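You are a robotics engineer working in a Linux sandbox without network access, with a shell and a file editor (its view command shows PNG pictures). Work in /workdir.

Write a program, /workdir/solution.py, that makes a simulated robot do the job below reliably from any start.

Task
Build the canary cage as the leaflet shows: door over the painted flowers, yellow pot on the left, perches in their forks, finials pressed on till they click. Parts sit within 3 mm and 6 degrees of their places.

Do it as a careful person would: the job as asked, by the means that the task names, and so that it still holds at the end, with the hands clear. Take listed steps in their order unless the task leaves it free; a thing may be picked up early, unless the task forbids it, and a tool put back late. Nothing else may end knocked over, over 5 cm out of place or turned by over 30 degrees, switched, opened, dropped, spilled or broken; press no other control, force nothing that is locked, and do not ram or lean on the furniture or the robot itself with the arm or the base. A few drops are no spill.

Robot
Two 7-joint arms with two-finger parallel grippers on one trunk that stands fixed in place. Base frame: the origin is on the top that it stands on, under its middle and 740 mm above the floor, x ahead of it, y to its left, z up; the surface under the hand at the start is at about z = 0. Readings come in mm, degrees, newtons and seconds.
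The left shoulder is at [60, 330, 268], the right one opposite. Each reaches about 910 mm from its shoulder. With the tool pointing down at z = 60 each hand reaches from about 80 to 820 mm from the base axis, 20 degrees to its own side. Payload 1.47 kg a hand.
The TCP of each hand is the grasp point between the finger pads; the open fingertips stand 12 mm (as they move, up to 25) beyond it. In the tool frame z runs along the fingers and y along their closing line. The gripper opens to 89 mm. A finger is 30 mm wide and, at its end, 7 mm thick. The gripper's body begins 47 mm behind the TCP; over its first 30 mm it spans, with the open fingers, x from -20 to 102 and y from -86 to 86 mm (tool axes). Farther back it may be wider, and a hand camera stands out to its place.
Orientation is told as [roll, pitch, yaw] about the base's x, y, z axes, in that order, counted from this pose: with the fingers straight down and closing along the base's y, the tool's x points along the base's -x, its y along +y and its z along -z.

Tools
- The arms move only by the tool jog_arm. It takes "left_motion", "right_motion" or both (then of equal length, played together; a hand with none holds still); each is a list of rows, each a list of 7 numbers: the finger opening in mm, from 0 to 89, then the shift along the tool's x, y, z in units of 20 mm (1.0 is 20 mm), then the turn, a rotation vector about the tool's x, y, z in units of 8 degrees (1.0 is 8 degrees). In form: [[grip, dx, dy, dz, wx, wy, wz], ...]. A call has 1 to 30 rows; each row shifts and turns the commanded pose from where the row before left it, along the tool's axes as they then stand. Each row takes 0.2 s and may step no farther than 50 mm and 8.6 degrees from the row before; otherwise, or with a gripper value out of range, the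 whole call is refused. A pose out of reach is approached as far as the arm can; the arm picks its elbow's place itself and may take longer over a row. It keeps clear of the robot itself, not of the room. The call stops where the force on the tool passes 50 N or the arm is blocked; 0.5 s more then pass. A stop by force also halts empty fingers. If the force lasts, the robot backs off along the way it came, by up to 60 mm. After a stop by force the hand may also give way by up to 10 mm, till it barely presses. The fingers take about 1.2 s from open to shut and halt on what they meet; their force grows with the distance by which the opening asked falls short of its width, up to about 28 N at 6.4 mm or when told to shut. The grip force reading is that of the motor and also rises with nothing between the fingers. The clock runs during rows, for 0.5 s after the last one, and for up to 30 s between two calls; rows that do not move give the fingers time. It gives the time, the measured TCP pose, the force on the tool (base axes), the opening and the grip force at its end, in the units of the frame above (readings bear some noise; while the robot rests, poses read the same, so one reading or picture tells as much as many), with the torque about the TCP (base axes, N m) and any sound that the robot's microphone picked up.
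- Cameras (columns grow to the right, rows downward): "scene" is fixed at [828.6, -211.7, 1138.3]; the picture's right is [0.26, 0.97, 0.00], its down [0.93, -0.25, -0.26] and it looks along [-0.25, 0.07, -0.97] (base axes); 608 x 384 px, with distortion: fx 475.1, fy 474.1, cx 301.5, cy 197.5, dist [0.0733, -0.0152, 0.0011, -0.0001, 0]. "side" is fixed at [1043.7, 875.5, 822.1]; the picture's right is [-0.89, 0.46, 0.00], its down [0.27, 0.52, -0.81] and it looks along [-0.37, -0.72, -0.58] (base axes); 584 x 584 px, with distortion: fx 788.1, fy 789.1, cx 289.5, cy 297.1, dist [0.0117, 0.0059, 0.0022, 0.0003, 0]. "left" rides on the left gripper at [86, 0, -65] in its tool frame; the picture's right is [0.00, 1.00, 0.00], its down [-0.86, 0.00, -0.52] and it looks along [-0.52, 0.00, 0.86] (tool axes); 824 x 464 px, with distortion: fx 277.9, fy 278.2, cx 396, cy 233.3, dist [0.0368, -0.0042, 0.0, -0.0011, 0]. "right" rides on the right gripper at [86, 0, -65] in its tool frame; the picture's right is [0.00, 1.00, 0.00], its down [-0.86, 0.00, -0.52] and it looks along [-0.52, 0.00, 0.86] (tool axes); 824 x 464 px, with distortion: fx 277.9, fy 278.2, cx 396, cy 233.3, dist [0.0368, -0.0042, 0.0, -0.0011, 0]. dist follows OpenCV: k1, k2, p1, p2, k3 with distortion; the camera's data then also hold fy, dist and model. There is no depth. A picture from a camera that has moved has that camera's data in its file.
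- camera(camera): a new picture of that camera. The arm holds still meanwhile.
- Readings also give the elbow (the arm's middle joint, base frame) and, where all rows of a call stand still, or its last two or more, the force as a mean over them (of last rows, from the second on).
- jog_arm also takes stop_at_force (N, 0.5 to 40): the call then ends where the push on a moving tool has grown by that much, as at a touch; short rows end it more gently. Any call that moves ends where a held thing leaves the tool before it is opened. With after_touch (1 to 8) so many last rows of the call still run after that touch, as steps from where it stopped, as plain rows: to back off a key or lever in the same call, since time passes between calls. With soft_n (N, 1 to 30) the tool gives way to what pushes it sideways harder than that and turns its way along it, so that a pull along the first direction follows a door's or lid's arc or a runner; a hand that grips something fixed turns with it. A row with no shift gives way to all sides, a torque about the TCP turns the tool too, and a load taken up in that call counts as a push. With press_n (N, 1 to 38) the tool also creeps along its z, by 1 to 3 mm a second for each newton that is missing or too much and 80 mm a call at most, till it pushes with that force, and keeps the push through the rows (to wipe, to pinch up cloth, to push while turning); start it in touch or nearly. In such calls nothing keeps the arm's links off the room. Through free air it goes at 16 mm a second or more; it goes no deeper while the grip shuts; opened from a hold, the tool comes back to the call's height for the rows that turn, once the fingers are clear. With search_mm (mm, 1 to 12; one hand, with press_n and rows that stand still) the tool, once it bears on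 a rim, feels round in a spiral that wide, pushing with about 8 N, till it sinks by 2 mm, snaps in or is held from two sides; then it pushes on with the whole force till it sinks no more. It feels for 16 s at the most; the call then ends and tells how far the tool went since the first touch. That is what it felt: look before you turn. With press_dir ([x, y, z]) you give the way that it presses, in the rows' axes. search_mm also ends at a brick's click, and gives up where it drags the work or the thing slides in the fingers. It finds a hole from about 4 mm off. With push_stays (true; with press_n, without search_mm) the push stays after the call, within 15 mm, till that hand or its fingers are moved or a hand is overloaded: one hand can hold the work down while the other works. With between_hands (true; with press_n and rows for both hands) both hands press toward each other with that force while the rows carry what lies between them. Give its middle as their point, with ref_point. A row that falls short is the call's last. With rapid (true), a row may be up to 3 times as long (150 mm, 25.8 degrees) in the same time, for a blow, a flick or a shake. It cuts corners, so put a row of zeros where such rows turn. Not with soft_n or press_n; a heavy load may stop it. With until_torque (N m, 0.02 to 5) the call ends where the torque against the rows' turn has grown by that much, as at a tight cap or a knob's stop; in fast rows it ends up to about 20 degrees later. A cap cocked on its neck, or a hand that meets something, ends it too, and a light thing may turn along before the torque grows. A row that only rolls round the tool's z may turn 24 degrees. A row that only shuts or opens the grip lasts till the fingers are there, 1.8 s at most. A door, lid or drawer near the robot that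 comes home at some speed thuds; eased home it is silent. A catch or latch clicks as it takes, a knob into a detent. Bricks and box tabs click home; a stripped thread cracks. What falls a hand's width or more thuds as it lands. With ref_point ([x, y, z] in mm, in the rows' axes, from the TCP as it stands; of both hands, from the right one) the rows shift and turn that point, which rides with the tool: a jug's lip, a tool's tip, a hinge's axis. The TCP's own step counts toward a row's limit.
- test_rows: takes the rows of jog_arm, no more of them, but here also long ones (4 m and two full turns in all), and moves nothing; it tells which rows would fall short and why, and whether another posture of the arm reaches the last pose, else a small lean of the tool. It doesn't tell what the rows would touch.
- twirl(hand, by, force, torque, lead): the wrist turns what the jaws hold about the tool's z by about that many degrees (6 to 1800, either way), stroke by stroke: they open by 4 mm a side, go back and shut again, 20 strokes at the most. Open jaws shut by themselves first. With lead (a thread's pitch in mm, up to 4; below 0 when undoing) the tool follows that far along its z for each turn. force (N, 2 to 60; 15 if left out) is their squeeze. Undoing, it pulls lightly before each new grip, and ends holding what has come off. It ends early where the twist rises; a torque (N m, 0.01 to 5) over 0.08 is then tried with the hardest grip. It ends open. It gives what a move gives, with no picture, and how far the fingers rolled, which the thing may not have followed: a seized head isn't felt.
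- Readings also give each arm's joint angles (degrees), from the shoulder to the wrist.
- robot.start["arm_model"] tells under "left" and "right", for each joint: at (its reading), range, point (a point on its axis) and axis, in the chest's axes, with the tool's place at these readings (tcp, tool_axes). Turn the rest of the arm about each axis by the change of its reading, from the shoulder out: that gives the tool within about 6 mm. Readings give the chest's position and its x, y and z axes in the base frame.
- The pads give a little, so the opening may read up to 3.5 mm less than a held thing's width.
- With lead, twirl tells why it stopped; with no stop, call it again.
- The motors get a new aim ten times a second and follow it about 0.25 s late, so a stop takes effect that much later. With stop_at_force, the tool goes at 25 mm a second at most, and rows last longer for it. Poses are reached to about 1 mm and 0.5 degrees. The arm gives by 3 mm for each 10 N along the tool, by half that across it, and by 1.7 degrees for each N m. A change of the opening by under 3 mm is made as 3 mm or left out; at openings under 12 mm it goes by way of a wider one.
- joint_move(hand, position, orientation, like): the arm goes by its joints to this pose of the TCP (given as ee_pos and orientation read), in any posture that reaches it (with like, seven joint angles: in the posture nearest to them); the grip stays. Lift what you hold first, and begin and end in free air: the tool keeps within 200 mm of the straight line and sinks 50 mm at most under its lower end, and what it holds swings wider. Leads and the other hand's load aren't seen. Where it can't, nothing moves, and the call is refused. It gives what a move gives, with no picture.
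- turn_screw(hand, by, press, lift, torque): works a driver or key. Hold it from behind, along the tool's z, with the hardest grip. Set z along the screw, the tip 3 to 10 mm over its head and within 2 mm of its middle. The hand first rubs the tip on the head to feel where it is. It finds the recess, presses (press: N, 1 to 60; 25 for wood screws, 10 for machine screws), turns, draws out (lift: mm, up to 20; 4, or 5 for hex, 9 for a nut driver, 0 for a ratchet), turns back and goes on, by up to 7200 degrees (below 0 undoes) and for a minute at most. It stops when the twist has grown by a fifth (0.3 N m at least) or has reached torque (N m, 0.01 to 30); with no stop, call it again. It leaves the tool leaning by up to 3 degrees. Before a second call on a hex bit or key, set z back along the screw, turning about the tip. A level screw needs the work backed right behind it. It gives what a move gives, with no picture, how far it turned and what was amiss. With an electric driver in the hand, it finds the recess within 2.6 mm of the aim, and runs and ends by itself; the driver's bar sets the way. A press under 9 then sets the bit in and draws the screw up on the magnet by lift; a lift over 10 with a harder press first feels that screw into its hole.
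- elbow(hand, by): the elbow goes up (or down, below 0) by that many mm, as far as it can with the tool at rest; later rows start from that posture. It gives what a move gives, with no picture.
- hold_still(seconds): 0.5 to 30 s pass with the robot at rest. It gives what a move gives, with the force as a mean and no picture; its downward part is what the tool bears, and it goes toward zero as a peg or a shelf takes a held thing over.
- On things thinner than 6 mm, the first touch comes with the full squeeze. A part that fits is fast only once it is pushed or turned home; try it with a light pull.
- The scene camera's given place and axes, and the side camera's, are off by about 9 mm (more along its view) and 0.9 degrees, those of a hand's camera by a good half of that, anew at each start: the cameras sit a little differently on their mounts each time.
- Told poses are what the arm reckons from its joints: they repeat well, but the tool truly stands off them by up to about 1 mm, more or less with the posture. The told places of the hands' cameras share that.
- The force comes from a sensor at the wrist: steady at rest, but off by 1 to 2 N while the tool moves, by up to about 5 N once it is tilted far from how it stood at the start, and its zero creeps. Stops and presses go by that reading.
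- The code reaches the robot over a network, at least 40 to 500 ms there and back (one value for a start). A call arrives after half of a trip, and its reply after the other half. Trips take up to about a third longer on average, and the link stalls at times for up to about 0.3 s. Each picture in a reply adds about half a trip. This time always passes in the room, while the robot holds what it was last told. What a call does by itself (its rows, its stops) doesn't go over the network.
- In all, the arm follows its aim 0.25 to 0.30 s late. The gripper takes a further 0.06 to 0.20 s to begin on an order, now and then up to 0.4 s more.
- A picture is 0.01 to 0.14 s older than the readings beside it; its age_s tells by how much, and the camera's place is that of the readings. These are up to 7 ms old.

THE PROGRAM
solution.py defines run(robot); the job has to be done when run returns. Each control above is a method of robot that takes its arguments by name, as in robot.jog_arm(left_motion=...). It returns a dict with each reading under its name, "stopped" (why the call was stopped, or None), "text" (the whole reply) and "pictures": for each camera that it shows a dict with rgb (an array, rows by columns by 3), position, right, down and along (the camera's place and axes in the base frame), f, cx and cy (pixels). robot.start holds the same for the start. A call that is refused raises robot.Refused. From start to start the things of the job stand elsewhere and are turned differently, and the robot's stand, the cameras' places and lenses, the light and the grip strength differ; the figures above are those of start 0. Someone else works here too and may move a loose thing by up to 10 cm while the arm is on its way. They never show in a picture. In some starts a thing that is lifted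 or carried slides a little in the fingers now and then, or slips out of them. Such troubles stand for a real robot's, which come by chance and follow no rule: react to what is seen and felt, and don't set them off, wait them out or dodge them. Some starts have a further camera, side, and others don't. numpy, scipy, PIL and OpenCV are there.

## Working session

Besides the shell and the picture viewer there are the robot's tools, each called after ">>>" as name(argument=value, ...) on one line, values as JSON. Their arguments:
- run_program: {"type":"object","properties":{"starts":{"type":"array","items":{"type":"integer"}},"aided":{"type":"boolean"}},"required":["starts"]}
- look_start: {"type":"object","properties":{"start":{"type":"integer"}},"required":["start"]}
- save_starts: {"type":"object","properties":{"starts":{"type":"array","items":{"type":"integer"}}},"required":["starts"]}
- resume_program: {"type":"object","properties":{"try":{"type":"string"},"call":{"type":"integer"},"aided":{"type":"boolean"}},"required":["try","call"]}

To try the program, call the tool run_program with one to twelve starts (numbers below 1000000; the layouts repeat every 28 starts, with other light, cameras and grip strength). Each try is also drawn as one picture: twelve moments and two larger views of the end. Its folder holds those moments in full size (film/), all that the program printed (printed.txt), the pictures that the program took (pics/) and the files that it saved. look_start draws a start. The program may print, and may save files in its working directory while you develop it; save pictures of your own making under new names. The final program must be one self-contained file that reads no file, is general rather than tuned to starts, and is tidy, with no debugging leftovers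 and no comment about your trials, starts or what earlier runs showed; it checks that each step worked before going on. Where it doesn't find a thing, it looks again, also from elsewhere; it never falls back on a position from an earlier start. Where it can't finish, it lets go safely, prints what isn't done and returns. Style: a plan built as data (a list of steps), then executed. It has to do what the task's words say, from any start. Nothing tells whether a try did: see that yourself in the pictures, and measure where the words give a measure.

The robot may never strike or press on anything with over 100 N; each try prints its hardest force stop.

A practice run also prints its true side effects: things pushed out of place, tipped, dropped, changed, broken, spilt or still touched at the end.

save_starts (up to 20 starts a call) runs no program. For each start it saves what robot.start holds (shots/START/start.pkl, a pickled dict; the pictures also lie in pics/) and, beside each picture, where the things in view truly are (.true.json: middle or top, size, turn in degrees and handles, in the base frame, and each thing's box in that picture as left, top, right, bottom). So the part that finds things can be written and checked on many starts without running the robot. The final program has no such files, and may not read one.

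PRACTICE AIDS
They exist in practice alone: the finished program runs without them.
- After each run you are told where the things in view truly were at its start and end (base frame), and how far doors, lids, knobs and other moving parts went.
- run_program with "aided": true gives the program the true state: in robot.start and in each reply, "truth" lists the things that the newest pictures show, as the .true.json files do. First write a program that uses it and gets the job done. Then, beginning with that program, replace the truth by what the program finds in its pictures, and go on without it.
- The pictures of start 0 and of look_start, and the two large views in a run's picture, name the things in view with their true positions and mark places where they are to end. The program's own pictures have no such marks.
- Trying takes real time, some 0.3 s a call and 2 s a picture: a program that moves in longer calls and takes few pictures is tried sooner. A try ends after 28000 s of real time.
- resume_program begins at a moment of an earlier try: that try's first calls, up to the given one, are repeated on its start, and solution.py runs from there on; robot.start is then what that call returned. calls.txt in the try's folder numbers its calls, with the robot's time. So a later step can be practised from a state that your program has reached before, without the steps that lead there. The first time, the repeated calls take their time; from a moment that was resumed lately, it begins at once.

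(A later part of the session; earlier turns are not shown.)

```bash
cd /workdir; cat src/d_plan.py
```

```text
# ------------------------------------------------------------------------------------ planning

BACK_OFF = 55.0         # how far the open hand stands off a grasp before and after it
LEG_COST = 3.0
DRAG_OPENING = 6.0      # fingertips this far apart keep a round part from rolling away under them
MEETING_PLACE = 420, 0, 400     # where one hand passes a part to the other
REST_SPOTS = ((-132, -118), (135, 20), (135, -110), (130, 110))     # bare places of the kit board


@dataclass
class Seat:
    """A place for a part, and how the part goes in: straight down."""
    holder: Part
    local: np.ndarray
    depth: float                # it is home when it has sunk this far below the rim
    hover: float                # where it is measured, above home
    short: float = 0.0          # the fingers may have to let go this far above home
    asides: tuple = ((0, 0),)   # the hand stands off by one of these, in its x and y, to see it
    grooved: bool = False
    final: bool = True

    @property
    def pose(self):
        return self.holder.pose @ self.local

    @property
    def entered(self):
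        """The height above home under which the part has surely passed the rim."""
        return self.depth - min(5, (self.depth - self.short) / 2)


@dataclass
class Leg:
    """One carry: an arm takes the part, seen as lying at `source`, and puts it on a seat."""
    arm: object
    grasp: Grasp
    source: np.ndarray
    seat: Seat
    goal: np.ndarray
    cost: float     # of this carry and of those that have to follow it
    relay: object = None    # the leg of the other arm, if that takes the part over at `goal`


def stances(arm, model, pose, grasps, rise, solids):
    """How well an arm can hold a part at a pose, having come or going up by `rise`.

    Gives a cost for each grasp and each of the part's symmetries; it is infinite where the
    arm does not reach or the hand does not fit.
    """
    tools = pose @ model.symmetry @ np.array([g.tool for g in grasps])[:, None]
    cost = (angle_between(tools[..., :3, Z], np.array([0, 0, -1.0])) / 40) ** 2
    cost[cost > np.array([[2.4 if g.steady or model.round else 4.8] for g in grasps])] = np.inf
    postures = []
    for poses in (shift(z=rise) @ tools, tools, tools @ shift(z=-BACK_OFF)):
        alive = np.isfinite(cost)
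        q = np.zeros(cost.shape + (7,))
        q[alive], reached = arm.joints(poses[alive])
        cost[alive] += np.where(reached, arm.strain(q[alive]) / 2, np.inf)
        postures.append(q)
    lifted, at, backed = postures
    cost[np.maximum(np.abs(lifted - at), np.abs(backed - at)).max(-1) > 60] = np.inf
    openings = np.array([g.opening for g in grasps])[:, None]
    for opening in np.unique(openings):
        for q, tightness in ((at, 1.0), ((at + backed) / 2, 0.3), (backed, 0), (lifted, 0)):
            alive = np.isfinite(cost) & (openings == opening)
            gap = arm.clearance(q[alive], gripper_spheres(opening), solids)
            cost[alive] += np.where(gap > 0, tightness * np.exp(-np.maximum(gap, 0) / 2), np.inf)
    return cost


def loaded_spheres(model, in_hand, width):
    """The spheres of a hand that holds a part."""
    load = np.c_[apply(in_hand, model.spheres[:, :3]), model.spheres[:, 3]]
    return np.vstack([gripper_spheres(width), load])


def rest_seats(model, board, spot):
    """Ways to set a part down on the way, so that it can be taken anew."""
    yaws = range(0, 360, 45)
    if model is POST:
        rests = [turn(Z, yaw) for yaw in yaws]
    elif model.round:
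        lying = [rest for rest in model.rests if rest[Z, Z] < 0.5 and rest[Z, Z] > -0.5]
        rests = [rest for rest in model.rests if rest[Z, Z] > 0.5]
        rests += [turn(Z, yaw) @ rest for rest in lying for yaw in yaws]
    else:
        rests = []
    return [Seat(board, shift(*spot, MAT_TOP) @ rest, 0, 30, 3.5 * (model is FINIAL), final=False)
            for rest in rests]


def plan_leg(arms, part, seat, board, solids):
    """The first carry of the cheapest chain of up to three that brings a part to its seat, or None."""
    model, grasps = part.model, part.model.grasps
    own = np.array([g.cost for g in grasps])

    def table(pose, rise):
        return np.array([stances(arm, model, pose, grasps, rise, solids) for arm in arms])

    def putting(stop):
        costs = table(shift(z=stop.short) @ stop.pose, stop.hover - stop.short)
        if stop.final:
            costs[:, [not g.steady for g in grasps]] = np.inf
        return costs

    def carry(take, put):
        return take.min(2) + put.min(2) + own + LEG_COST

    def feasible(choices):
        """The cheapest of (cost of the rest, seat, table) that has a clear way through the air."""
        totals = np.array([carry(here, put) + rest for rest, _, put in choices])
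        for index in np.argsort(totals, axis=None)[:12]:
            c, a, g = np.unravel_index(index, totals.shape)
            if np.isfinite(totals[c, a, g]):
                _, stop, put = choices[c]
                leg = Leg(arms[a], grasps[g], part.pose @ model.symmetry[here[a, g].argmin()],
                          stop, stop.pose @ model.symmetry[put[a, g].argmin()], totals[c, a, g])
                ends = np.array([shift(z=model.lift) @ leg.source, shift(z=stop.hover) @ leg.goal])
                start, end = leg.arm.joints(ends @ leg.grasp.tool)[0]
                spheres = loaded_spheres(model, inv(leg.grasp.tool), leg.grasp.width)
                if leg.arm.route(start, end, spheres, solids) is not None:
                    return leg
        return None

    here, home = table(part.pose, model.lift), putting(seat)
    direct = feasible([(0.0, seat, home)])
    if (direct and direct.cost < 2 * LEG_COST + 2) or np.isinf(here).all() or np.isinf(home).all():
        return direct
    for spot in REST_SPOTS:
        stops = [stop for stop in rest_seats(model, board, spot) if is_free(model, stop.pose, solids)]
        puts = [putting(stop) for stop in stops]
        takes = [table(stop.pose, model.lift) for stop in stops]
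        last = [carry(take, home).min() for take in takes]
        rest = [min(least, min(carry(take, put).min() + more for put, more in zip(puts, last)))
                for take, least in zip(takes, last)]
        leg = stops and feasible(list(zip(rest, stops, puts)))
        if leg:
            return direct if direct and direct.cost < leg.cost else leg
    return direct or (None if model.round else plan_relay(arms, part, seat, here[..., 0] + own, home, solids))


def meeting(arms, model, grasps, solids):
    """The best pose in mid air in which two arms can both hold a part, with its cost."""
    tools = np.array([grasp.tool for grasp in grasps])
    one, two = tools[:, :3, Z]
    frame = shift(*tools[:, :3, 3].mean(0))
    frame[:3, Y], frame[:3, Z] = unit(two - one) * np.sign(arms[0].shoulder[Y]), -unit(one + two)
    frame[:3, X] = np.cross(frame[:3, Y], frame[:3, Z])
    yaw, pitch, roll = grid((-30, 0, 30), (-30, 0), (-20, 0, 20)).T
    poses = shift(*MEETING_PLACE) @ turn(Z, yaw) @ turn(Y, pitch) @ turn(X, roll) @ inv(frame)
    costs = sum(arm.strain_at(poses @ tool @ shift(z=back))
                for arm, tool in zip(arms, tools) for back in (0, -BACK_OFF)) / 2
    costs[[distance_to(solids, apply(pose, model.spheres[:, :3])).min() < 30 for pose in poses]] = np.inf
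    return poses[costs.argmin()], costs.min()


def plan_relay(arms, part, seat, taking, home, solids):
    """Legs that pass a fallen part from hand to hand, once or twice, till it is held rightly; or None."""
    model, grasps = part.model, part.model.grasps
    own, tools = np.array([g.cost for g in grasps]), np.array([g.tool for g in grasps])
    hands = [gripper_spheres(g.opening) for g in grasps]
    hands = [(apply(tool, hand[:, :3]), hand[:, 3]) for tool, hand in zip(tools, hands)]

    @cache
    def passing(a, g, h):
        """The pose and the cost at which arm a with grasp g hands the part to grasp h."""
        (these, radii), (those, others) = hands[g], hands[h]
        gap = (norm(these[:, None] - those) - radii[:, None] - others).min()
        if gap < 12 or grasps[h].opening < grasps[h].width + 7 or not 40 < angle_between(*tools[[g, h], :3, Z]) < 140:
            return None, np.inf
        pose, cost = meeting((arms[a], arms[1 - a]), model, (grasps[g], grasps[h]), solids)
        return pose, cost + 20 / gap + own[h] + LEG_COST

    def cheapest(costs, count):
        return [g for g in np.argsort(costs)[:count] if np.isfinite(costs[g])]

    chains = [(taking[a, g] + LEG_COST, a, [g], [part.pose]) for a in (0, 1) for g in cheapest(taking[a], 10)]
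    for _ in range(2):
        longer = []
        for cost, a, held, poses in chains:
            for h in cheapest(own + np.minimum(home[1 - a].min(1), 3), 60):
                pose, more = passing(a, held[-1], h)
                if np.isfinite(more):
                    longer.append((cost + more, 1 - a, held + [h], poses + [pose]))
        chains = sorted(longer, key=lambda chain: chain[0])[:12]
        cost, a, held, poses = min(longer, key=lambda chain: chain[0] + home[chain[1], chain[2][-1]].min(),
                                   default=(np.inf, 0, [0], []))
        if np.isfinite(cost + home[a, held[-1]].min()):
            leg, goal = None, seat.pose @ model.symmetry[home[a, held[-1]].argmin()]
            for g, source in zip(held[::-1], poses[::-1]):
                leg, goal, a = Leg(arms[a], grasps[g], source, seat, goal, cost, leg), source, 1 - a
            return leg
    return None


def plan_pushes(arms, pose, solids):
    """Arms and tool poses that put the shut fingertips on top of a finial; the best come first."""
    pushes = [pinch(from_above(0, 0, 29, 0, tilt), 0, 0, (tilt / 15) ** 2) for tilt in range(-30, 31, 10)]
    options = []
    for arm in arms:
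        tools = pose @ FINIAL.symmetry @ np.array([push.tool for push in pushes])[:, None]
        costs = stances(arm, FINIAL, pose, pushes, 30, solids) + [[push.cost] for push in pushes]
        costs += norm(arm.joints(tools)[0] - arm.posture) / 100
        options += [(cost, arm, tool) for cost, tool in zip(costs.ravel(), tools.reshape(-1, 4, 4))
                    if np.isfinite(cost)]
    return [option[1:] for option in sorted(options, key=lambda option: option[0])]


def plan_drag(arms, part, solids):
    """An arm, a tool pose and a way by which fingertips on top of a part drag it into the open."""
    model, skin = part.model, apply(part.pose, part.model.skin)
    top = skin[skin[:, Z] > skin[:, Z].max() - 0.5].mean(0)
    beside = [solid for solid in solids if solid.skin()[:, Z].max() > part.bottom + 4]
    yaw, roll = grid(range(0, 360, 10), (0, -14, 14, -24, 24)).T
    tools = from_above(*top, yaw) @ turn(X, roll) @ shift(0, -8 * np.sign(roll), -fingertip(DRAG_OPENING))
    awkward = (roll / 14) ** 2 + 4 * np.abs(tools[:, :3, Y] @ part.pose[:3, Z])
    hand, shares = gripper_spheres(DRAG_OPENING), np.linspace(0, 1, 6)[:, None]
    ways = [length * turn(Z, angle)[:3, X] for length, angle in grid((12, 25, 50, 90, 140), range(0, 360, 10))]
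    room = [distance_to(beside, skin + way * shares[1:, None]).min(1) for way in ways]
    least = min(distance_to(beside, skin).min(), 0) - 1
    options = [(norm(way) + 0.3 * way[X] - min(gaps[-1], 30), way) for way, gaps in zip(ways, room)
               if gaps.min() > least and gaps[-1] > 10]
    for _, way in sorted(options, key=lambda option: option[0])[:40]:
        there = shift(*way) @ part.pose
        if all(np.isinf(stances(arm, model, there, model.grasps, model.lift, solids)).all() for arm in arms):
            continue
        way = way + 10 * unit(way)
        stations = shift(*np.vstack([way * shares, (0, 0, 30), way + (0, 0, 30)]).T) @ tools[:, None]
        for arm in sorted(arms, key=lambda arm: norm(top - arm.shoulder)):
            q, reached = arm.joints(stations)
            fits = reached.all(1) & (np.ptp(q, axis=1).max(1) < 60) & (arm.clearance(q, hand, solids).min(1) > 0)
            if fits.any():
                return arm, tools[np.where(fits, awkward + arm.strain(q).max(1), np.inf).argmin()], way
    raise Trouble(f'no grasp brings the {part.name} to its place')


def is_free(model, pose, solids):
    """Whether a part could stand at a pose with room round it."""
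    points = apply(pose, model.spheres[:, :3])
    points[:, Z] = np.maximum(points[:, Z], MAT_TOP + 9)
    beside = [s for s in solids if s.pose[Z, 3] + s.half[Z] > MAT_TOP + 2]
    return np.all(distance_to(beside, points) > model.spheres[:, 3] + 6)


def viewpoints(arm, points, distances, solids, screens, gap, normal=None):
    """Tool poses from which the hand's camera looks at the points, with its rays and their costs.

    It is to look from above, or else along the normal of a face.
    """
    sight = np.array([-np.sin(np.radians(22)), 0, np.cos(np.radians(22))])
    pitches = (-15, 0, 20, 35) if normal is None else (-50, -35, -20, 0)
    rows = grid(range(0, 360, 20), pitches, (-20, 0, 20), distances)
    yaw, pitch, roll, distance = rows.T
    back = -EYE[:3, 3] - distance[:, None] * sight
    tools = from_above(*points.mean(0), yaw, pitch) @ turn(X, roll) @ shift(*back.T)
    q, reached = arm.joints(tools)
    reached[reached] = arm.clearance(q[reached], arm.spheres, solids) > gap
    tools, q, rows = tools[reached], q[reached], rows[reached]
    rays = tools[:, :3, :3] @ sight
    hidden = [hidden_by(screens, points, (tool @ EYE)[:3, 3]).mean() for tool in tools]
    aslant = np.degrees(np.arccos(np.abs(rays[:, Z] if normal is None else rays @ normal).clip(0, 1)))
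    cost = (arm.strain(q) + 8 * np.array(hidden) + 3 * (rows[:, 3] / distances[0] - 1)
            + (rows[:, 2] / 30) ** 2 + (rows[:, 1] / 45) ** 2 + norm(q - arm.posture) / 200
            + (aslant / (35 if normal is None else 22)) ** 2)
    return tools, rays, cost
```

```bash
cd /workdir; cat src/f_work.py
```

```text
# ------------------------------------------------------------------------------------ building

GRAZE = 3.0             # N, at which a part is taken to have met a rim
BUMP = 4.5              # N, at which a part is taken to have run into something
TOUCH = 6.0             # N, at which other guarded moves end
SLIDES = (1, 1, 1, 1, 1, 1), (2, 1, 6, 1, 5, 1), (8, 1, 10, 2, 25, 2)      # multiples of a part's play
PRESSES = 24.0, 38.0, 38.0, 38.0        # N, tried in turn on a finial
# Places at which an opening is felt for, round the one at which it was seen.
FEELERS = 1.4 * np.array([(0, 0), (0, 1), (0, -1), (1, 0), (-1, 0), (1, 1), (1, -1), (-1, 1),
                          (-1, -1), (0, 2), (0, -2), (2, 0), (-2, 0)])


class Builder(Room):
    """Takes the parts and fits them into the cage."""

    def measure_cage(self, views):
        """Measures the base again; tells whether it may still be where it was."""
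        found = self.measure(self.base, views, (3, 3, 0.7, 0.2, 0.2, 1), [self.base.pose])
        if found.count > 40 and found.support > SEEN:
            self.base.pose = found.pose
        return found.count <= 40 or found.support > SEEN

    def measure_load(self, arm, view):
        """Measures how the part sits in the fingers: as they took it, unless it has clearly slid."""
        part, before = arm.load, arm.pose @ arm.gripped
        best, *others = [
            fit([view], part.model, before, self.screens(part), np.multiply(part.model.play, slide), arm.pads)
            for slide in SLIDES[:1 if part.model.sheet else None]]
        slid = False
        for found in others:
            needed = max(best.support + 0.05 + 3 / (best.count + 1), SEEN + 0.03)
            if found.support > needed and found.count > 0.8 * best.count:
                best, slid = found, True
        if best.support > SEEN - part.model.faint - 0.08 and best.count > 20:
            part.pose = nearest_twin(part.model, best.pose, before)
            arm.gripped = part.local if slid else arm.gripped

    def look_across(self, arm, watcher, by_cage):
        """Lets the free hand look at the face of a held panel, which tells how far that has slid.

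        With `by_cage`, the cage in the same picture makes up for how the two arms disagree.
        """
        part, model, pads, views = arm.load, arm.load.model, arm.pads, []
        x, z, pivot = grid(range(-72, 73, 4), range(-20, 29, 4), range(-90, 91, 3)).T
        holds = pads @ shift(x, 0, z) @ turn(Y, pivot) @ inv(pads) @ part.pose
        points = apply(part.pose, model.marks[0][2])
        for view in self.tour(watcher, points, (270, 330, 400), 3, [part], 20, 35, part.pose[:3, Y]):
            views, seen = self.masked(part, [view]), np.eye(4)
            if by_cage:
                cage = self.measure(self.base, [view], (2, 2, 1.5, 0.3, 0.3, 0.5), [self.base.pose])
                if cage.support > SEEN and cage.count > 150:
                    seen = cage.pose @ inv(self.base.pose)
            starts = (part.pose, 2), (part.pose, 7), (holds[likeness(views, model, holds).argmax()], 4)
            found = best_of(views, model, [
                fit([view], model, seen @ pose, self.screens(part), (d, 1, d, 0.6, d, 0.6), seen @ pads)
                for pose, d in starts])
            if found.support > SEEN + 0.03 and found.count > 60:
                slide = as_six(inv(seen @ pads) @ found.pose @ inv(part.pose) @ pads)
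                part.pose = pads @ nudge(slide * (1, 0, 1, 0, 1, 0)) @ inv(pads) @ part.pose
                arm.gripped = part.local
                return
        if views:
            raise Trouble(f'it is not to be seen how the {part.name} sits in the fingers')

    def look_again(self, arm, part, hold):
        """Measures a part that the open hand is near; gives the tool's pose for gripping it."""
        sway = 200 / part.model.size
        if part.holder is self.board:
            spread, frame = IN_RACK, part.pose
        else:
            spread, frame = (3, 3, 3, sway, sway, sway) if self.waiting else (3, 3, 0.7, 0.5, 0.5, sway), None
        found = fit([arm.look()], part.model, part.pose, self.screens(part), spread, frame)
        if found.support < SEEN - part.model.faint:
            raise Trouble(f'the {part.name} is not where it was')
        part.pose = nearest_twin(part.model, found.pose, part.pose)
        return part.pose @ hold

    def seize(self, part, leg):
        """Grips a part, looking at it again from close by and with the fingers round it."""
        arm, grasp = leg.arm, leg.grasp
        hold = inv(part.pose) @ leg.source @ grasp.tool
        arm.grip(min(grasp.opening, arm.opening))
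        self.move(arm, part.pose @ hold @ shift(z=-BACK_OFF))
        arm.grip(grasp.opening)
        tool = self.look_again(arm, part, hold)
        arm.glide(tool @ shift(z=-BACK_OFF))
        try:
            if not grasp.steady:
                arm.glide(tool @ shift(z=-22), 5, TOUCH)
                tool = self.look_again(arm, part, hold)
                arm.glide(tool @ shift(z=-22))
            if arm.glide(tool @ shift(z=-9), 5, TOUCH) or arm.glide(tool, 2, TOUCH):
                if norm((tool - arm.pose)[:3, 3]) > 3:
                    raise Trouble(f'the fingers met something on the way to the {part.name}')
                arm.glide(arm.pose @ shift(z=-2))
            off = inv(arm.pose) @ self.look_again(arm, part, hold)
            if norm(off[:3, 3]) > 5:
                raise Trouble(f'the {part.name} has moved')
            arm.grip(grasp.width - 8)
            if abs(arm.width - grasp.width) > min(3, grasp.width / 2):
                raise Trouble(f'the fingers did not get hold of the {part.name}')
        except Trouble:
            arm.grip(grasp.opening)
            arm.glide(tool @ shift(z=-BACK_OFF))
            raise
        leg.source = arm.pose @ shift(off[X, 3], 0, off[Z, 3]) @ inv(grasp.tool)
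        part.put(leg.source, arm)
        arm.load, arm.held, arm.gripped = part, arm.width, part.local

    def take(self, part, leg):
        """Grips a part and lifts it; a panel that leans on something is first tipped clear of that."""
        self.seize(part, leg)
        normal = part.pose[:3, Y] * np.sign(part.pose[Z, Y])
        if part.model.sheet and 0.12 < normal[Z] < 0.9:
            skin = apply(part.pose, part.model.skin)
            foot, axis = shift(*skin[skin[:, Z].argmin()]), unit(np.cross((0, 0, 1), normal))
            with suppress(NoWay):
                leg.arm.carry(shift(z=3) @ foot @ nudge(np.r_[0, 0, 0, 6 * axis]) @ inv(foot) @ part.pose, 3, TOUCH)
        leg.arm.glide(shift(z=part.model.lift) @ leg.arm.aim, 8)

    def hand_over(self, part, leg):
        """Holds a part out in mid air, where the other hand takes it with a better grasp."""
        giver = leg.arm
        self.move(giver, leg.goal @ inv(part.local))
        with self.held_out(giver) as taker:
            for _ in range(3):
                if part.model.sheet:
                    self.look_across(giver, taker, False)
                else:
                    self.measure_load(giver, giver.look())
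                leg.relay.source = part.pose
                with suppress(Trouble):
                    self.seize(part, leg.relay)
                if taker.load is part or not giver.holding:
                    break
            if taker.load is not part:
                raise Trouble(f'the {taker.side} hand could not take the {part.name} over')
            self.waiting, giver.load, leg.relay.source = taker, None, None
            giver.grip(leg.grasp.opening)
            giver.glide(giver.aim @ shift(z=-BACK_OFF), 8)

    def let_go(self, arm, opening):
        """Opens the fingers and draws them back."""
        arm.load.put(arm.load.pose)
        arm.load = None
        arm.grip(opening)
        with suppress(NoWay):
            arm.glide(arm.aim @ shift(z=-BACK_OFF), 12)

    def aim(self, arm, seat, goal):
        """Brings the part over its seat, by pictures that show both; False if that went amiss."""
        part = arm.load

        def over():
            return shift(z=seat.hover) @ nearest_twin(part.model, seat.pose, goal)

        def seen():
            view = arm.look()
            self.measure_load(arm, view)
            return not seat.final or self.measure_cage([view])

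        asides = shift(*np.dot(seat.asides, unit((goal @ inv(part.local))[:3, :2].T * (1, 1, 0))).T)
        strains = arm.strain_at(asides @ over() @ inv(part.local)) + np.arange(len(asides)) / 2
        aside = asides[strains.argmin()] if np.isfinite(strains).any() else np.eye(4)
        self.move(arm, arm.above(aside @ over() @ inv(part.local), SAG))
        if part.model.sheet:
            if not seen():
                return False
            with self.held_out(arm) as watcher:
                self.look_across(arm, watcher, seat.final)
        for _ in range(3):
            if arm.carry(aside @ over(), 5, BUMP):
                arm.rise(arm.pose[Z, 3] + 20)
                seen()
                return False
            if not seen():
                return False
            if displacement(part.model, aside @ over(), part.pose) < 4:
                break
        return not arm.carry(over(), 5, BUMP)

    def enter(self, arm, seat, goal):
        """Feels for the opening of a seat; gives the goal that the part went toward, or None."""
        for offset in FEELERS @ levelled(goal)[:3, :2].T:
            home = shift(*offset) @ goal
            if arm.carry(shift(z=seat.depth + 4) @ home, 5, TOUCH):
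                break
            arm.carry(shift(z=max(seat.depth - 10, seat.short - 2)) @ home, 1.2, GRAZE)
            if height_over(arm.load, goal) < seat.entered:
                return home
        return None

    def thread(self, arm, seat, goal):
        """Starts a panel in its grooves; gives the goal that it then goes toward, or None.

        It goes in aslant, one corner after the other.  Each corner keeps well clear of the bottom
        of its groove; the post that already holds the first one has play enough for that.  Then it
        sways on its way down, so that an end which rides on the lip of a groove drops into that.
        """
        length = 2 * arm.load.model.solids[0].half[X]

        def held(frame, along, first, second):
            """The panel's pose for an offset along it and the y and z of its corners."""
            (y, z), (yaw, pitch) = np.add(first, second) / 2, np.degrees(np.subtract(first, second) / length)
            slant = shift(along, y, seat.depth + z) @ turn(Z, yaw) @ turn(Y, -pitch)
            return frame @ slant @ inv(frame) @ goal

        def goes_in(above, below):
            if arm.carry(above, 4, TOUCH):
                return False
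            free = arm.read('contact_force')[Z]
            return not arm.carry(below, 1.0, GRAZE) and arm.read('contact_force')[Z] < free + GRAZE / 2

        frame = min(goal @ HALF_TURN, key=lambda frame: arm.strain_at(
            held(frame, 0, (0, 4), (0, 16)) @ inv(arm.load.local)))
        feelers = FEELERS[FEELERS[:, X] >= 0]
        for back, y in feelers:
            start = -1.7 - back
            if goes_in(held(frame, start, (y, 4), (y, 16)), held(frame, start, (y, -6), (y, 6))):
                break
        else:
            return None
        for ahead, side in feelers + (start + 3.4, y):
            if goes_in(held(frame, ahead, (y, -6), (side, 4)), held(frame, ahead, (y, -6), (side, -6))):
                home = held(frame, (start + ahead) / 2, (y, -seat.depth), (side, -seat.depth))
                arm.carry(shift(z=seat.depth - 8) @ home)
                sway = 2.5 * np.sin(np.linspace(0, 2 * np.pi, 15))[:, None] * frame[:3, Y]
                way = shift(*sway[:, :2].T, seat.depth - np.linspace(12, 68, 15)) @ home
                return None if arm.follow(way @ inv(arm.load.local), stop_at_force=TOUCH) else home
        return None

    def lower(self, arm, seat):
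        """Lowers the part onto its seat; tells whether it went in."""
        part = arm.load
        home = goal = nearest_twin(part.model, seat.pose, part.pose)
        self.link.clicked = False
        if seat.depth:
            home = (self.thread if seat.grooved else self.enter)(arm, seat, goal)
            if home is None:
                return False
        if height_over(part, goal) > seat.short + 9:
            arm.carry(shift(z=seat.short + 6) @ home, 4, TOUCH if seat.grooved else 2 * TOUCH)
        if height_over(part, goal) > seat.short + 1:
            arm.carry(shift(z=seat.short - 2) @ home, 1.5, TOUCH)
        if seat.depth and not seat.grooved:
            self.measure_load(arm, arm.look())
        return not seat.depth or height_over(part, goal) < min(seat.short + 5, seat.entered)

    def press(self, seat):
        """Presses a finial home with the shut fingertips, till it clicks."""
        finial = min(self.fitted('finial'), key=lambda part: norm((part.pose - seat.pose)[:3, 3]))
        forces = list(PRESSES)
        for arm, tool in plan_pushes(self.arms, seat.pose, self.obstacles(finial))[:8]:
            arm.grip(0)
            try:
                self.move(arm, shift(z=20) @ tool)
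            except NoWay:
                continue
            arm.glide(shift(z=-5) @ tool, 2, TOUCH)
            # Under load the arm gives outward as well as upward, so it has to push a little inward.
            way = unit(0.3 * unit((arm.shoulder - tool[:3, 3]) * (1, 1, 0)) - (0, 0, 1))
            arm.follow([arm.aim] * 12, press_n=forces.pop(0), press_dir=(way @ tool[:3, :3]).tolist())
            arm.glide(shift(*-45 * way) @ arm.aim, 8)
            if self.link.clicked:
                return
            if not forces:
                break
        raise Trouble('a finial does not click')

    def put(self, part, leg):
        """Carries the part to its seat, fits it there and lets go."""
        arm, seat = leg.arm, leg.seat
        for _ in range(4):
            if not self.aim(arm, seat, nearest_twin(part.model, seat.pose, leg.goal)):
                self.find_again(self.base)
                continue
            above = arm.aim
            if self.lower(arm, seat):
                part.pose = nearest_twin(part.model, seat.pose, part.pose)
                return self.let_go(arm, leg.grasp.opening)
            arm.glide(above, 8)
        raise Trouble(f'the {part.name} does not go in')

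    def sits_right(self, part, seat, views):
        """Whether the pictures show a part at its place in the cage; if so, it rides on the base."""
        if not self.measure_cage(views):
            self.find_again(self.base)
            return False
        goal = nearest_twin(part.model, seat.pose, part.pose)
        found = fit(views, part.model, goal, self.screens(part), (2, 2, 1.5, 2, 2, 2))
        middles = apply(np.array([goal, found.pose]), part.model.middle[None])[:, 0]
        right = (found.support > SEEN - part.model.faint and norm(middles[0] - middles[1]) < 2.5
                 and norm(as_six(inv(goal) @ nearest_twin(part.model, found.pose, goal))[3:]) < 4)
        part.put(goal if right else part.pose, self.base if right else None)
        return right

    def verify(self, part, seat):
        """Looks at a part's place from two sides."""
        middle = apply(seat.pose, part.model.middle[None])
        reach = max(170, 1.1 * part.model.size) * np.array([1, 1.3, 1.6])
        views = list(self.tour(self.nearest_arm(middle[0]), middle, reach, 2, [part]))
        return bool(views) and self.sits_right(part, seat, views)

    def set_down(self, arm):
        """Lowers what a hand holds onto a bare place, and lets go."""
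        part = arm.load
        with suppress(Slipped):
            for spot in apply(self.board.pose, np.c_[REST_SPOTS, np.zeros(len(REST_SPOTS))]):
                with suppress(NoWay):
                    self.move(arm, shift(*(spot - part.middle)[:2], 2 * BASE_TOP - part.bottom) @ arm.pose)
                    break
            arm.glide(shift(z=-part.bottom) @ arm.aim, 4, GRAZE)
        self.let_go(arm, arm.held + 14)

    def recover(self, part, leg):
        """Gets the hand free after a mishap: a part that it still holds goes back where it was."""
        arm = leg.arm
        if arm.load is not None and arm.holding and leg.source is not None:
            back = Seat(self.board, inv(self.board.pose) @ leg.source,
                        part.model.lift - 16, part.model.lift + 5, final=False)
            with suppress(Trouble):
                self.put(part, Leg(arm, leg.grasp, part.pose, back, leg.source, 0.0))
        if arm.load is not None:
            if arm.holding:
                self.set_down(arm)
            else:
                self.let_go(arm, leg.grasp.opening)
            part.lose()
            arm.rise(300)

    def stand_down(self):
        """Sets down whatever a hand holds, and takes the hands away."""
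        for arm in self.arms:
            with suppress(Trouble):
                if arm.load is not None:
                    self.set_down(arm)
            with suppress(Trouble):
                self.park(arm)

    def fitted(self, kind):
        return [part for name, part in self.parts.items()
                if name.startswith(kind) and part.holder is self.base]

    def spare(self, kind):
        return [part for name, part in self.parts.items()
                if name.startswith(kind) and part.holder is not self.base]

    def effort(self, part, seat, solids=None):
        solids = self.obstacles(part) if solids is None else solids
        leg = part.known and plan_leg(self.arms, part, seat, self.board, solids)
        return leg.cost if leg else np.inf

    def choose(self, kind, seat):
        """Of the parts of a kind that are still to be fitted, the one that is easiest to bring."""
        spare = self.spare(kind)
        if len(spare) == 1:
            return spare[0]
        return min(spare, key=lambda part: (self.effort(part, seat), part.known))

    def way_for_base(self, panels):
        """The short slide of the base, if any, after which the panels are easiest to fit."""
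        base, start = self.base, self.base.pose
        tall = self.fence + self.parts['leaflet'].solids()

        def effort(way):
            base.pose = shift(*way) @ start
            efforts = [min(self.effort(part, seat, tall) for part in self.spare(kind)) for kind, seat in panels]
            base.pose = start
            return max(efforts) + norm(way) / 50

        if effort(np.zeros(3)) < 2 * LEG_COST:
            return np.zeros(3)
        inward = unit((self.nearest_arm(base.middle).shoulder - base.middle) * (1, 1, 0))
        ways = [length * turn(Z, angle)[:3, :3] @ inward for length, angle in grid((25, 42), (0, -30, 30))]
        others, skin = self.obstacles(base), apply(start, base.model.skin)
        return min([np.zeros(3)] + [way for way in ways if distance_to(others, skin + way).min() > 8], key=effort)

    def drag(self, part):
        """Drags a part that the fingers can't get round away from what it lies against."""
        arm, tool, way = plan_drag(self.arms, part, self.obstacles(part))
        arm.grip(DRAG_OPENING)
        self.move(arm, shift(z=30) @ tool)
        tool = self.look_again(arm, part, inv(part.pose) @ tool)
        arm.glide(shift(z=8) @ tool, 5, TOUCH)
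        arm.glide(shift(z=-4) @ tool, 1.5, GRAZE)
        arm.follow([arm.aim] * 3 + list(between(arm.aim, shift(*way) @ arm.aim, 3 + norm(way) / 40, 5)),
                   press_n=TOUCH, press_dir=(-tool[Z, :3]).tolist())
        arm.glide(shift(z=30) @ arm.aim, 5)
        part.pose = shift(*way) @ part.pose

    def draw_base_near(self, panels):
        """Slides the base a little toward the robot if the hands can't reach over its far side."""
        base, arm, way = self.base, self.nearest_arm(self.base.middle), self.way_for_base(panels)
        goal, grasps = shift(*way) @ base.pose, base.model.grasps
        for _ in range(3):
            way = (goal - base.pose)[:3, 3] * (1, 1, 0)
            if norm(way) < 8:
                return
            costs = stances(arm, base.model, base.pose, grasps, 0, self.obstacles(base))[:, 0]
            costs -= [3 * unit(way) @ unit(base.pose[:3, :3] @ grasp.tool[:3, 3]) for grasp in grasps]
            grasp = grasps[costs.argmin()]
            with suppress(Trouble):
                self.take(base, Leg(arm, grasp, base.pose, None, goal, 0.0))
                arm.glide(shift(*way) @ arm.aim, 3, 4 * TOUCH)
            if arm.load is base:
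                self.let_go(arm, grasp.opening)
            self.find_again(base)

    def fit_part(self, kind, seat):
        """Brings one part to its seat, setting it down on the way where it needs another grasp."""
        part, guesses, trouble = self.choose(kind, seat), [], None
        for _ in range(10):
            leg = None
            try:
                if part.holder is not self.board or guesses:
                    self.locate(part, [*guesses, seat.pose])
                    if displacement(part.model, seat.pose, part.pose) < 6 and self.verify(part, seat):
                        return
                guesses = [part.pose]
                leg = plan_leg(self.arms, part, seat, self.board, self.obstacles(part))
                if leg is None:
                    other = self.choose(kind, seat)
                    if np.isinf(self.effort(other, seat)):
                        self.drag(part)
                    else:
                        part, guesses = other, []
                    continue
                self.take(part, leg)
                while leg.relay:
                    self.hand_over(part, leg)
                    leg = leg.relay
                self.put(part, leg)
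                if leg.seat.final and (self.sits_right(part, seat, [leg.arm.look()])
                                       or self.verify(part, seat)):
                    return
            except Lost:
                raise
            except Trouble as error:
                trouble = error
                if leg is not None:
                    self.recover(part, leg)
                if leg is not None and part.holder is self.board:
                    self.find_again(self.board)
        raise trouble or Trouble(f'the {kind} does not sit right')


def height_over(part, goal):
    """How far the part is above its goal, where that is most."""
    points = part.model.spheres[:, :3]
    return (apply(nearest_twin(part.model, part.pose, goal), points) - apply(goal, points))[:, Z].max()


def displacement(model, pose, other):
    """How far the farthest point of a part is moved from one pose to the other."""
    points = model.spheres[:, :3]
    return norm(apply(pose, points) - apply(nearest_twin(model, other, pose), points)).max()


# ------------------------------------------------------------------------------------- the job

def make_plan(builder):
    """The job as a list of steps: what each brings about, its action and the action's arguments."""
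    def seat(*details):
        return Seat(builder.base, *details)

    def fit_step(kind, place):
        return f'{kind} fitted', builder.fit_part, (kind, place)

    def finial_steps(socket):
        place = seat(shift(*socket, ROOF_TOP + 1.5), 10.5, 25, 5)
        return [('finial put on', builder.fit_part, ('finial', place)),
                ('finial pressed home', builder.press, (place,))]

    panels = [(kind, seat(flat(x, y, BASE_TOP, yaw), 141, 168, 0, ((-30, 0), (0, 25), (0, -25)), True))
              for kind, x, y, yaw in (('back panel', 0, 70, 180), ('end panel', -105, 0, 90),
                                      ('end panel', 105, 0, 90), ('door panel', 0, -70, 0))]
    return [
        ('arms out of the view', builder.raise_arms, ()),
        ('base and kit found', builder.find_big_things, ()),
        ('cameras calibrated', builder.calibrate_cameras, ()),
        ('front of the base found', builder.find_front, ()),
        ('kit board surveyed', builder.survey, (builder.board, ['yellow pot', 'blue pot'])),
        ('mat surveyed', builder.survey, (builder.mat, ['roof', 'tray', *FINIALS])),
        ('base within reach', builder.draw_base_near, (panels,)),
        fit_step('tray', seat(shift(z=24), 10, 25, 6.5)),
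        fit_step('yellow pot', seat(shift(-55, 0, TRAY_FLOOR), 9, 24)),
        fit_step('blue pot', seat(shift(55, 0, TRAY_FLOOR), 9, 24)),
        *[fit_step('post', seat(flat(*SOCKETS[i], 10, 90 * i), 24, 38)) for i in range(4)],
        *[fit_step(*panel) for panel in panels],
        *[fit_step('perch', seat(flat(x, 0, 109, 90) @ turn(Y, -90), 8, 88)) for x in (-44, 44)],
        fit_step('roof', seat(shift(z=POST_TOP), 19, 34, 0, ((0, 70), (0, -70)))),
        ('finials found', builder.survey, (builder.mat, FINIALS)),
        *[step for socket in SOCKETS for step in finial_steps(socket)],
        ('hands clear', builder.park, builder.arms),
    ]


def run(robot):
    builder = Builder(robot)
    plan = make_plan(builder)
    for index, (_, action, arguments) in enumerate(plan):
        try:
            action(*arguments)
        except Trouble as trouble:
            builder.stand_down()
            print(f'Stopped: {trouble}.  Not done:', ', '.join(step[0] for step in plan[index:]))
            return
    print('The cage is built.')
```

```bash
cd /workdir; cat src/e_look.py; cat dev/t63.py; cat dev/t31.py
```

```text
# ------------------------------------------------------------------------------- finding things

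SEEN = 0.42             # least support for a fit of something whose place is about known
ON_TABLE = (4, 4, 0.5, 0.2, 0.2, 2)     # how far the pose of a big, flat thing may be off
IN_RACK = (1.5, 1.5, 0.5, 1.8, 0.7, 1)  # and that of a part in its rack
FINIALS = [f'finial {i + 1}' for i in range(4)]


class Room:
    """What the robot knows of the things round it, and its ways of finding them."""

    def __init__(self, robot):
        self.link = Link(robot)
        self.arms = [Arm(self.link, side) for side in ('left', 'right')]
        models = {'leaflet': leaflet_model(), 'base': base_model(), 'board': board_model(),
                  'mat': mat_model(), 'roof': roof_model(), 'tray': tray_model(),
                  'yellow pot': pot_model('yellow'), 'blue pot': pot_model('blue'),
                  **{name: model for name, model, _ in RACKED}, **dict.fromkeys(FINIALS, FINIAL)}
        self.parts = {name: Part(name, model) for name, model in models.items()}
        self.base, self.board, self.mat = (self.parts[name] for name in ('base', 'board', 'mat'))
        self.scene_correction = np.zeros(CAST.stop)
        self.waiting = None     # an arm that holds a part out while the other one moves

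    @property
    def fence(self):
        """The wall, which stands beyond the mat as seen from the kit board."""
        outward = self.mat.middle - self.board.middle
        edge = flat(*self.mat.middle[:2], 0, np.degrees(np.arctan2(outward[Y], outward[X])))
        return [box(200, 2000, 0, 1000, x=390).moved(edge)]

    def screens(self, *but):
        """The solids that hide things, without those of some parts."""
        solids = [solid for part in self.parts.values() if part.known and part not in but
                  for solid in part.solids(opaque=True)]
        return solids + self.waiting.solids() if self.waiting else solids

    def obstacles(self, *but):
        """The solids that the arms must keep clear of."""
        loads = [arm.load for arm in self.arms if arm is not self.waiting]
        solids = [solid for part in self.parts.values()
                  if part.known and part not in (*but, *loads) for solid in part.solids()]
        solids += self.waiting.solids() if self.waiting else []
        return solids + self.fence if self.mat.known else solids

    def nearest_arm(self, point):
        return min(self.arms, key=lambda arm: norm(point - arm.shoulder))

    def park(self, *arms):
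        for arm in arms:
            if arm is not self.waiting and norm(as_six(inv(arm.parking) @ arm.pose)) > 10:
                arm.travel(arm.parking, self.obstacles())

    def move(self, arm, tool):
        """Brings one hand to a pose, with the other out of the way."""
        self.park(*[other for other in self.arms if other is not arm])
        arm.travel(tool, self.obstacles())

    @contextmanager
    def held_out(self, arm):
        """Lets an arm wait with its part while the other, which is given, moves; then parks that one."""
        self.waiting = arm
        try:
            yield next(other for other in self.arms if other is not arm)
        finally:
            self.park(*self.arms)
            self.waiting = None

    def tour(self, arm, points, distances, count, but=(), apart=35.0, gap=25.0, normal=None):
        """Looks at some points from several sides; yields each view while the hand is there."""
        tools, rays, cost = viewpoints(
            arm, points, distances, self.obstacles(), self.screens(*but), gap, normal)
        novelty = np.full(len(tools), apart)
        for _ in range(count + 4):
            if count == 0 or not np.isfinite(cost).any():
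                return
            best = np.argmin(cost - novelty / 7)
            try:
                self.move(arm, tools[best])
            except NoWay:
                cost[norm(tools[:, :3, 3] - tools[best, :3, 3]) < 50] = np.inf
                continue
            spin = angle_between(tools[:, :3, X], tools[best, :3, X]) * (apart > 45)
            novelty = np.minimum(novelty, angle_between(rays, rays[best]) + spin / 2)
            count -= 1
            yield arm.look()

    def scene(self):
        self.park(*self.arms)
        return View(self.link.picture('scene'), self.scene_correction)

    def raise_arms(self):
        """Takes the hands straight up and aside, so that the scene camera sees the table."""
        for arm in self.arms:
            pose = arm.pose
            pose[Z, 3] = max(pose[Z, 3], arm.parking[Z, 3])
            arm.follow(between(arm.aim, pose, 30, 5)[1:])
            arm.swing(arm.joints(arm.parking)[0])

    def spot(self, part, views):
        """The pose at which a big thing is best seen from afar."""
        found = detect(views, part.model, [], count=4)
        if not found or found[0][0] < 0.3:
            raise Trouble(f'the {part.name} is not to be seen')
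        return found[0][1]

    def find_big_things(self):
        """Finds the roof, the base, the kit board, the mat and the leaflet from afar."""
        views = [self.scene()]
        for part in (self.parts['roof'], self.base, self.board):
            part.pose = fit(views, part.model, self.spot(part, views), self.screens(part), ON_TABLE).pose
        for name, _, local in RACKED:
            self.parts[name].put(self.board.pose @ local, self.board)
        self.scene_correction[CAST] += colour_cast(views, self.base.middle, self.screens())
        views = [self.scene()]
        self.find_leaflet(views)
        self.find_mat(views)

    def find_leaflet(self, views):
        """Finds the leaflet, whose colours alone don't tell which way it faces."""
        leaflet = self.parts['leaflet']
        fits = [fit(views, leaflet.model, pose, self.screens(leaflet), (25, 25, 1, 0.3, 0.3, 7))
                for _, pose in detect(views, leaflet.model, [], count=3)]
        if not fits:
            raise Trouble('the leaflet is not to be seen')
        leaflet.pose = max(fits, key=lambda found: found.support + likeness(views, leaflet.model, found.pose)).pose

    def find_mat(self, views):
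        """Finds the mat, most of which may be covered: by the roof at one end, or anyhow."""
        mat, roof = self.mat, self.parts['roof']
        poses = [roof.pose @ flat(0, y, 0, 90) for y in (-75, 75) if roof.holder is None]
        poses += [pose for _, pose in detect(views, mat.model, [], (mat if mat.known else roof).middle, 200)]
        mat.pose = self.measure(mat, views, (6, 6, 0.5, 0.2, 0.2, 3), poses + [mat.local] * mat.known).pose

    def calibrate_cameras(self):
        """Calibrates each hand's camera on the base, and shifts the scene camera to agree."""
        from_afar = self.base.pose
        for arm in self.arms:
            for _ in range(3):
                sockets = apply(self.base.pose, corners(210, 140, BASE_TOP + 1))
                views = list(self.tour(arm, sockets, (260, 320, 380), 5, [self.base], 90.0, 40.0))
                if len(views) < 3:
                    raise Trouble(f'the {arm.side} hand gets no view of the base')
                correction, pose, misfit = calibrate(views, self.base)
                if misfit < 0.3:
                    break
                self.find_big_things()
            else:
                raise Trouble(f'the {arm.side} camera could not be calibrated')
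            arm.correction[GEOMETRY], self.base.pose = correction, pose
            arm.correction[CAST] += colour_cast(views, self.base.middle, self.screens())
        error = (self.base.pose - from_afar)[:3, 3]
        for name in ('leaflet', 'roof', 'board', 'mat'):
            self.parts[name].pose = shift(*error) @ self.parts[name].pose
        self.scene_correction[:3] += self.scene().told[:3, :3].T @ error

    def find_front(self):
        """Turns the base's frame so that the painted flowers are on its -y side."""
        options = []
        for arm, twin in itertools.product(self.arms, self.base.pose @ HALF_TURN):
            points = apply(twin, grid((-75, -28, 0, 28, 75), [-91], (13, 23)))
            tools, rays, cost = viewpoints(arm, points, (220, 280, 340), self.obstacles(), self.screens(), 25)
            cost = cost + 40 * np.maximum(0.45 - rays @ twin[:3, Y], 0)
            options += [(cost[i], arm, tools[i], twin) for i in np.argsort(cost)[:4]]
        for _, arm, tool, twin in sorted(options, key=lambda option: option[0]):
            try:
                self.move(arm, tool)
            except NoWay:
                continue
            view = arm.look()
            twin = fit([view], self.base.model, twin, self.screens(self.base), ON_TABLE).pose
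            contrast = flower_contrast(view, twin, self.screens(self.base))
            if contrast is not None and not 0.3 < contrast < 0.7:
                self.base.pose = twin if contrast > 0.5 else twin @ turn(Z, 180)
                return
        raise Trouble('the painted flowers are not to be seen')

    def measure(self, top, views, spread, poses):
        """The best fit of a thing together with the tall ones that ride on it, from some poses."""
        riders = [part for part in self.parts.values() if part.holder is top
                  and (top is not self.base or part.model is POST or part.name == 'roof')]
        fits = [fit(views, top.model, levelled(pose), self.screens(top, *riders), spread,
                    riders=[(part.model, part.local) for part in riders]) for pose in poses]
        return best_of(views, top.model, fits)

    def find_again(self, top):
        """Finds the base or the kit board, which may have been shifted with all that is on it."""
        view, roof, poses = self.scene(), self.parts['roof'], [top.pose]
        sign, grounds = (roof, (POST_TOP,)) if roof.holder is top else (top, ())
        for _, pose in detect([view], sign.model, [], top.middle, 150, 2, grounds)[:3]:
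            poses.append(nearest_twin(top.model, pose, top.pose))
        top.pose = self.measure(top, [view], ON_TABLE, poses).pose
        arm = min(self.arms, key=lambda arm: (arm.load is not None, norm(top.middle - arm.shoulder)))
        views = list(self.tour(arm, top.middle + grid((-60, 60), (-60, 60), [0]), (330, 400), 2, [top]))
        found = self.measure(top, views, ON_TABLE, [top.pose])
        if found.support < SEEN:
            raise Lost(f'the {top.name} is not to be found')
        top.pose = found.pose

    def survey(self, top, names):
        """Measures the kit board or the mat from close by, and finds what lies loose on it."""
        arm, views = self.nearest_arm(top.middle), []
        for _ in range(2):
            middle = top.middle
            outward = unit((middle - arm.shoulder) * (1, 1, 0))
            points = middle + 100 * outward + grid((-60, 60), (-60, 60), [10])
            views = list(self.tour(arm, points, (300, 360), 2))
            if top is self.mat:
                self.find_mat(views)
            top.pose = self.measure(top, views, ON_TABLE, [top.pose]).pose
            if norm(top.middle - middle) < 40:
                break
        parts = [self.parts[name] for name in names]
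        for part in parts:
            if not (part.known and self.recognise(part, views, part.middle, 40, [part.pose])):
                part.lose()
                self.recognise(part, views, top.middle, 260)
        for part in parts:
            if not part.known:
                self.locate(part)

    def alike(self, part):
        """The other known things that have a part's colour."""
        return [other for other in self.parts.values()
                if other.known and other is not part and part.model.colours[0] in other.model.colours]

    def masked(self, part, views):
        """Views in which a part stands out from the known things of its colour."""
        solids = [solid for other in self.alike(part) 
                  for solid in other.solids(opaque=True)[other.model.plinth:]]
        return [view.without(solids) for view in views]

    def recognise(self, part, views, near, radius, guesses=()):
        """Looks for a part in some pictures, and notes its pose if it is there."""
        model = part.model
        by_cage = distance_to(self.base.solids(), near * (1, 1, 0)) < radius
        grounds = (TRAY_FLOOR, BASE_TOP) if by_cage else ()
        for score, found in views and recognise(self.masked(part, views), model, self.screens(part),
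                                                near, radius, grounds, guesses, part.trace):
            middle = apply(found.pose, model.middle[None])[0]
            if score > model.sure and all(norm(middle - other.middle) > 14 for other in self.alike(part)):
                part.put(found.pose)
                return True
        return False

    def inspect(self, part, near, radius, guesses=()):
        """Looks for a part near a place, from several sides."""
        model = part.model
        reach = max(1.1 * model.size, np.clip(2.6 * radius, 170, 360)) * np.array([1, 1.3, 1.6])
        count = (2 if radius < 100 else 3) + (model.colours == ('wood',)) * (1 if radius < 100 else 2)
        points = near + grid((-8, 8), (-8, 8), [5])
        views = list(self.tour(self.nearest_arm(near), points, reach, count, [part]))
        if model is FINIAL:
            found = self.measure(self.mat, views, (1.5, 1.5, 0.3, 0.1, 0.1, 0.4), [self.mat.pose])
            self.mat.pose = found.pose if found.support > SEEN else self.mat.pose
        self.check_racks(part, views)
        return self.recognise(part, views, near, radius, guesses)

    def check_racks(self, fallen, views):
        """Measures the racked parts, which a fallen one may have pushed aslant."""
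        for part in self.alike(fallen):
            if part.holder is self.board:
                found = max((fit(views, part.model, pose, self.screens(part), IN_RACK, pose)
                             for pose in part.pose @ turn(X, np.array([0, -3.5, 3.5]))),
                            key=lambda found: found.support)
                part.pose = found.pose if found.support > SEEN - 0.05 and found.count > 60 else part.pose

    def haunts(self, part):
        """Places at which to look for a lost part, each with a radius; the likeliest come first."""
        if part.known:
            yield part.middle, max(15, part.model.size / 4)
        if part.trace is not None:
            yield np.r_[apply(part.trace, part.model.middle[None])[0, :2], BASE_TOP], 140
        tried = []
        for score, pose in detect(self.masked(part, [self.scene()]), part.model, self.screens(), count=3):
            place = apply(pose, part.model.middle[None])[0]
            if score > 0.25 and len(tried) < 3 and all(norm(place - other) > 30 for other in tried):
                tried.append(place)
                yield place, 45
        along = self.mat.middle - self.board.middle
        for share, out in grid((0, 1, 0.5, -0.2, 1.2), (110, -60, -230)):
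            yield self.board.middle + share * along + out * unit(np.cross((0, 0, 1), along)), 200

    def locate(self, part, guesses=()):
        """Finds a part: where it last was, then round there, then anywhere on the table."""
        for place, radius in self.haunts(part):
            if self.inspect(part, place, radius, [*guesses, part.pose] if part.known else guesses):
                close = norm(part.middle - place) < 15 and radius <= max(15, part.model.size / 4)
                if close or self.inspect(part, part.middle, 15, [part.pose]):
                    return
            part.lose()
        raise Lost(f'the {part.name} is not to be found')
exec(open('/workdir/dev/pn.py').read())
import time
for run,step,n in (('028_start50',28,'finial 1'),('028_start47',26,'finial 4'),('028_start47',26,'finial 2')):
    b=load(run,step);p=b.parts[n];t=time.time()
    try: arm,tool,way=plan_drag(b.arms,p,b.obstacles(p));print(run,n,desc(p),arm.side,tool[:3].T,way,time.time()-t)
    except Trouble as e: print(run,n,e,time.time()-t)
# offline planner test from measured states
exec(open('/workdir/dev/rp.py').read())
class R:
    def __init__(s,st):s.start=st
def load(run,step=6):
    s=int(run.split('start')[1])%28
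    b=Builder(R(pickle.load(open(f'shots/{s}/start.pkl','rb'))));st=pickle.load(open(f'runs/{run}/st/{step}.pkl','rb'))
    for n,(h,l,more) in st['parts'].items(): b.parts[n].holder,b.parts[n].local=b.parts.get(h),l
    for a,(c,o,_) in zip(b.arms,st['arms']): a.correction=pad(c)
    b.scene_correction=pad(st['scene'])
    return b
def desc(p): return '(%d %d %d|%s)'%(*p.middle,np.round(p.pose[:3,2],1).tolist()) if p.known else '?'
if __name__=='__main__' and sys.argv[0].endswith('t31.py'):
  only=os.environ.get('ONLY')
  for run in sys.argv[1:]:
    b=load(run);out=''
    if not only: print(run,*[n[:2]+desc(b.parts[n]) for n in ['yellow pot','blue pot',*FINIALS]])
    for text,act,args in make_plan(b):
        if act==b.draw_base_near:
            way=b.way_for_base(*args);b.base.pose=shift(*way)@b.base.pose;out+=' way%s'%way[:2]
        if act!=b.fit_part: continue
        n,seat=args
        if only and n not in only: b.spare(n)[0].put(seat.pose,b.base);continue
        p=b.choose(n,seat);n=p.name
        if not p.known: out+=' '+n+'?';p.put(seat.pose,b.base);continue
        o=''
        for k in range(4):
            leg=plan_leg(b.arms,p,seat,b.board,b.obstacles(p))
            if leg is None:o+='X';break
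            o+=leg.arm.side[0]+('%.0f'%leg.cost if leg.cost>6 and k==0 else '');p.put(leg.goal)
            if leg.seat.final:break
        p.put(seat.pose,b.base);out+=' '+n[:2]+n[-1]+':'+o if len(o)>1 or o=='X' else ''
    print('  ',run,out,flush=True)
```

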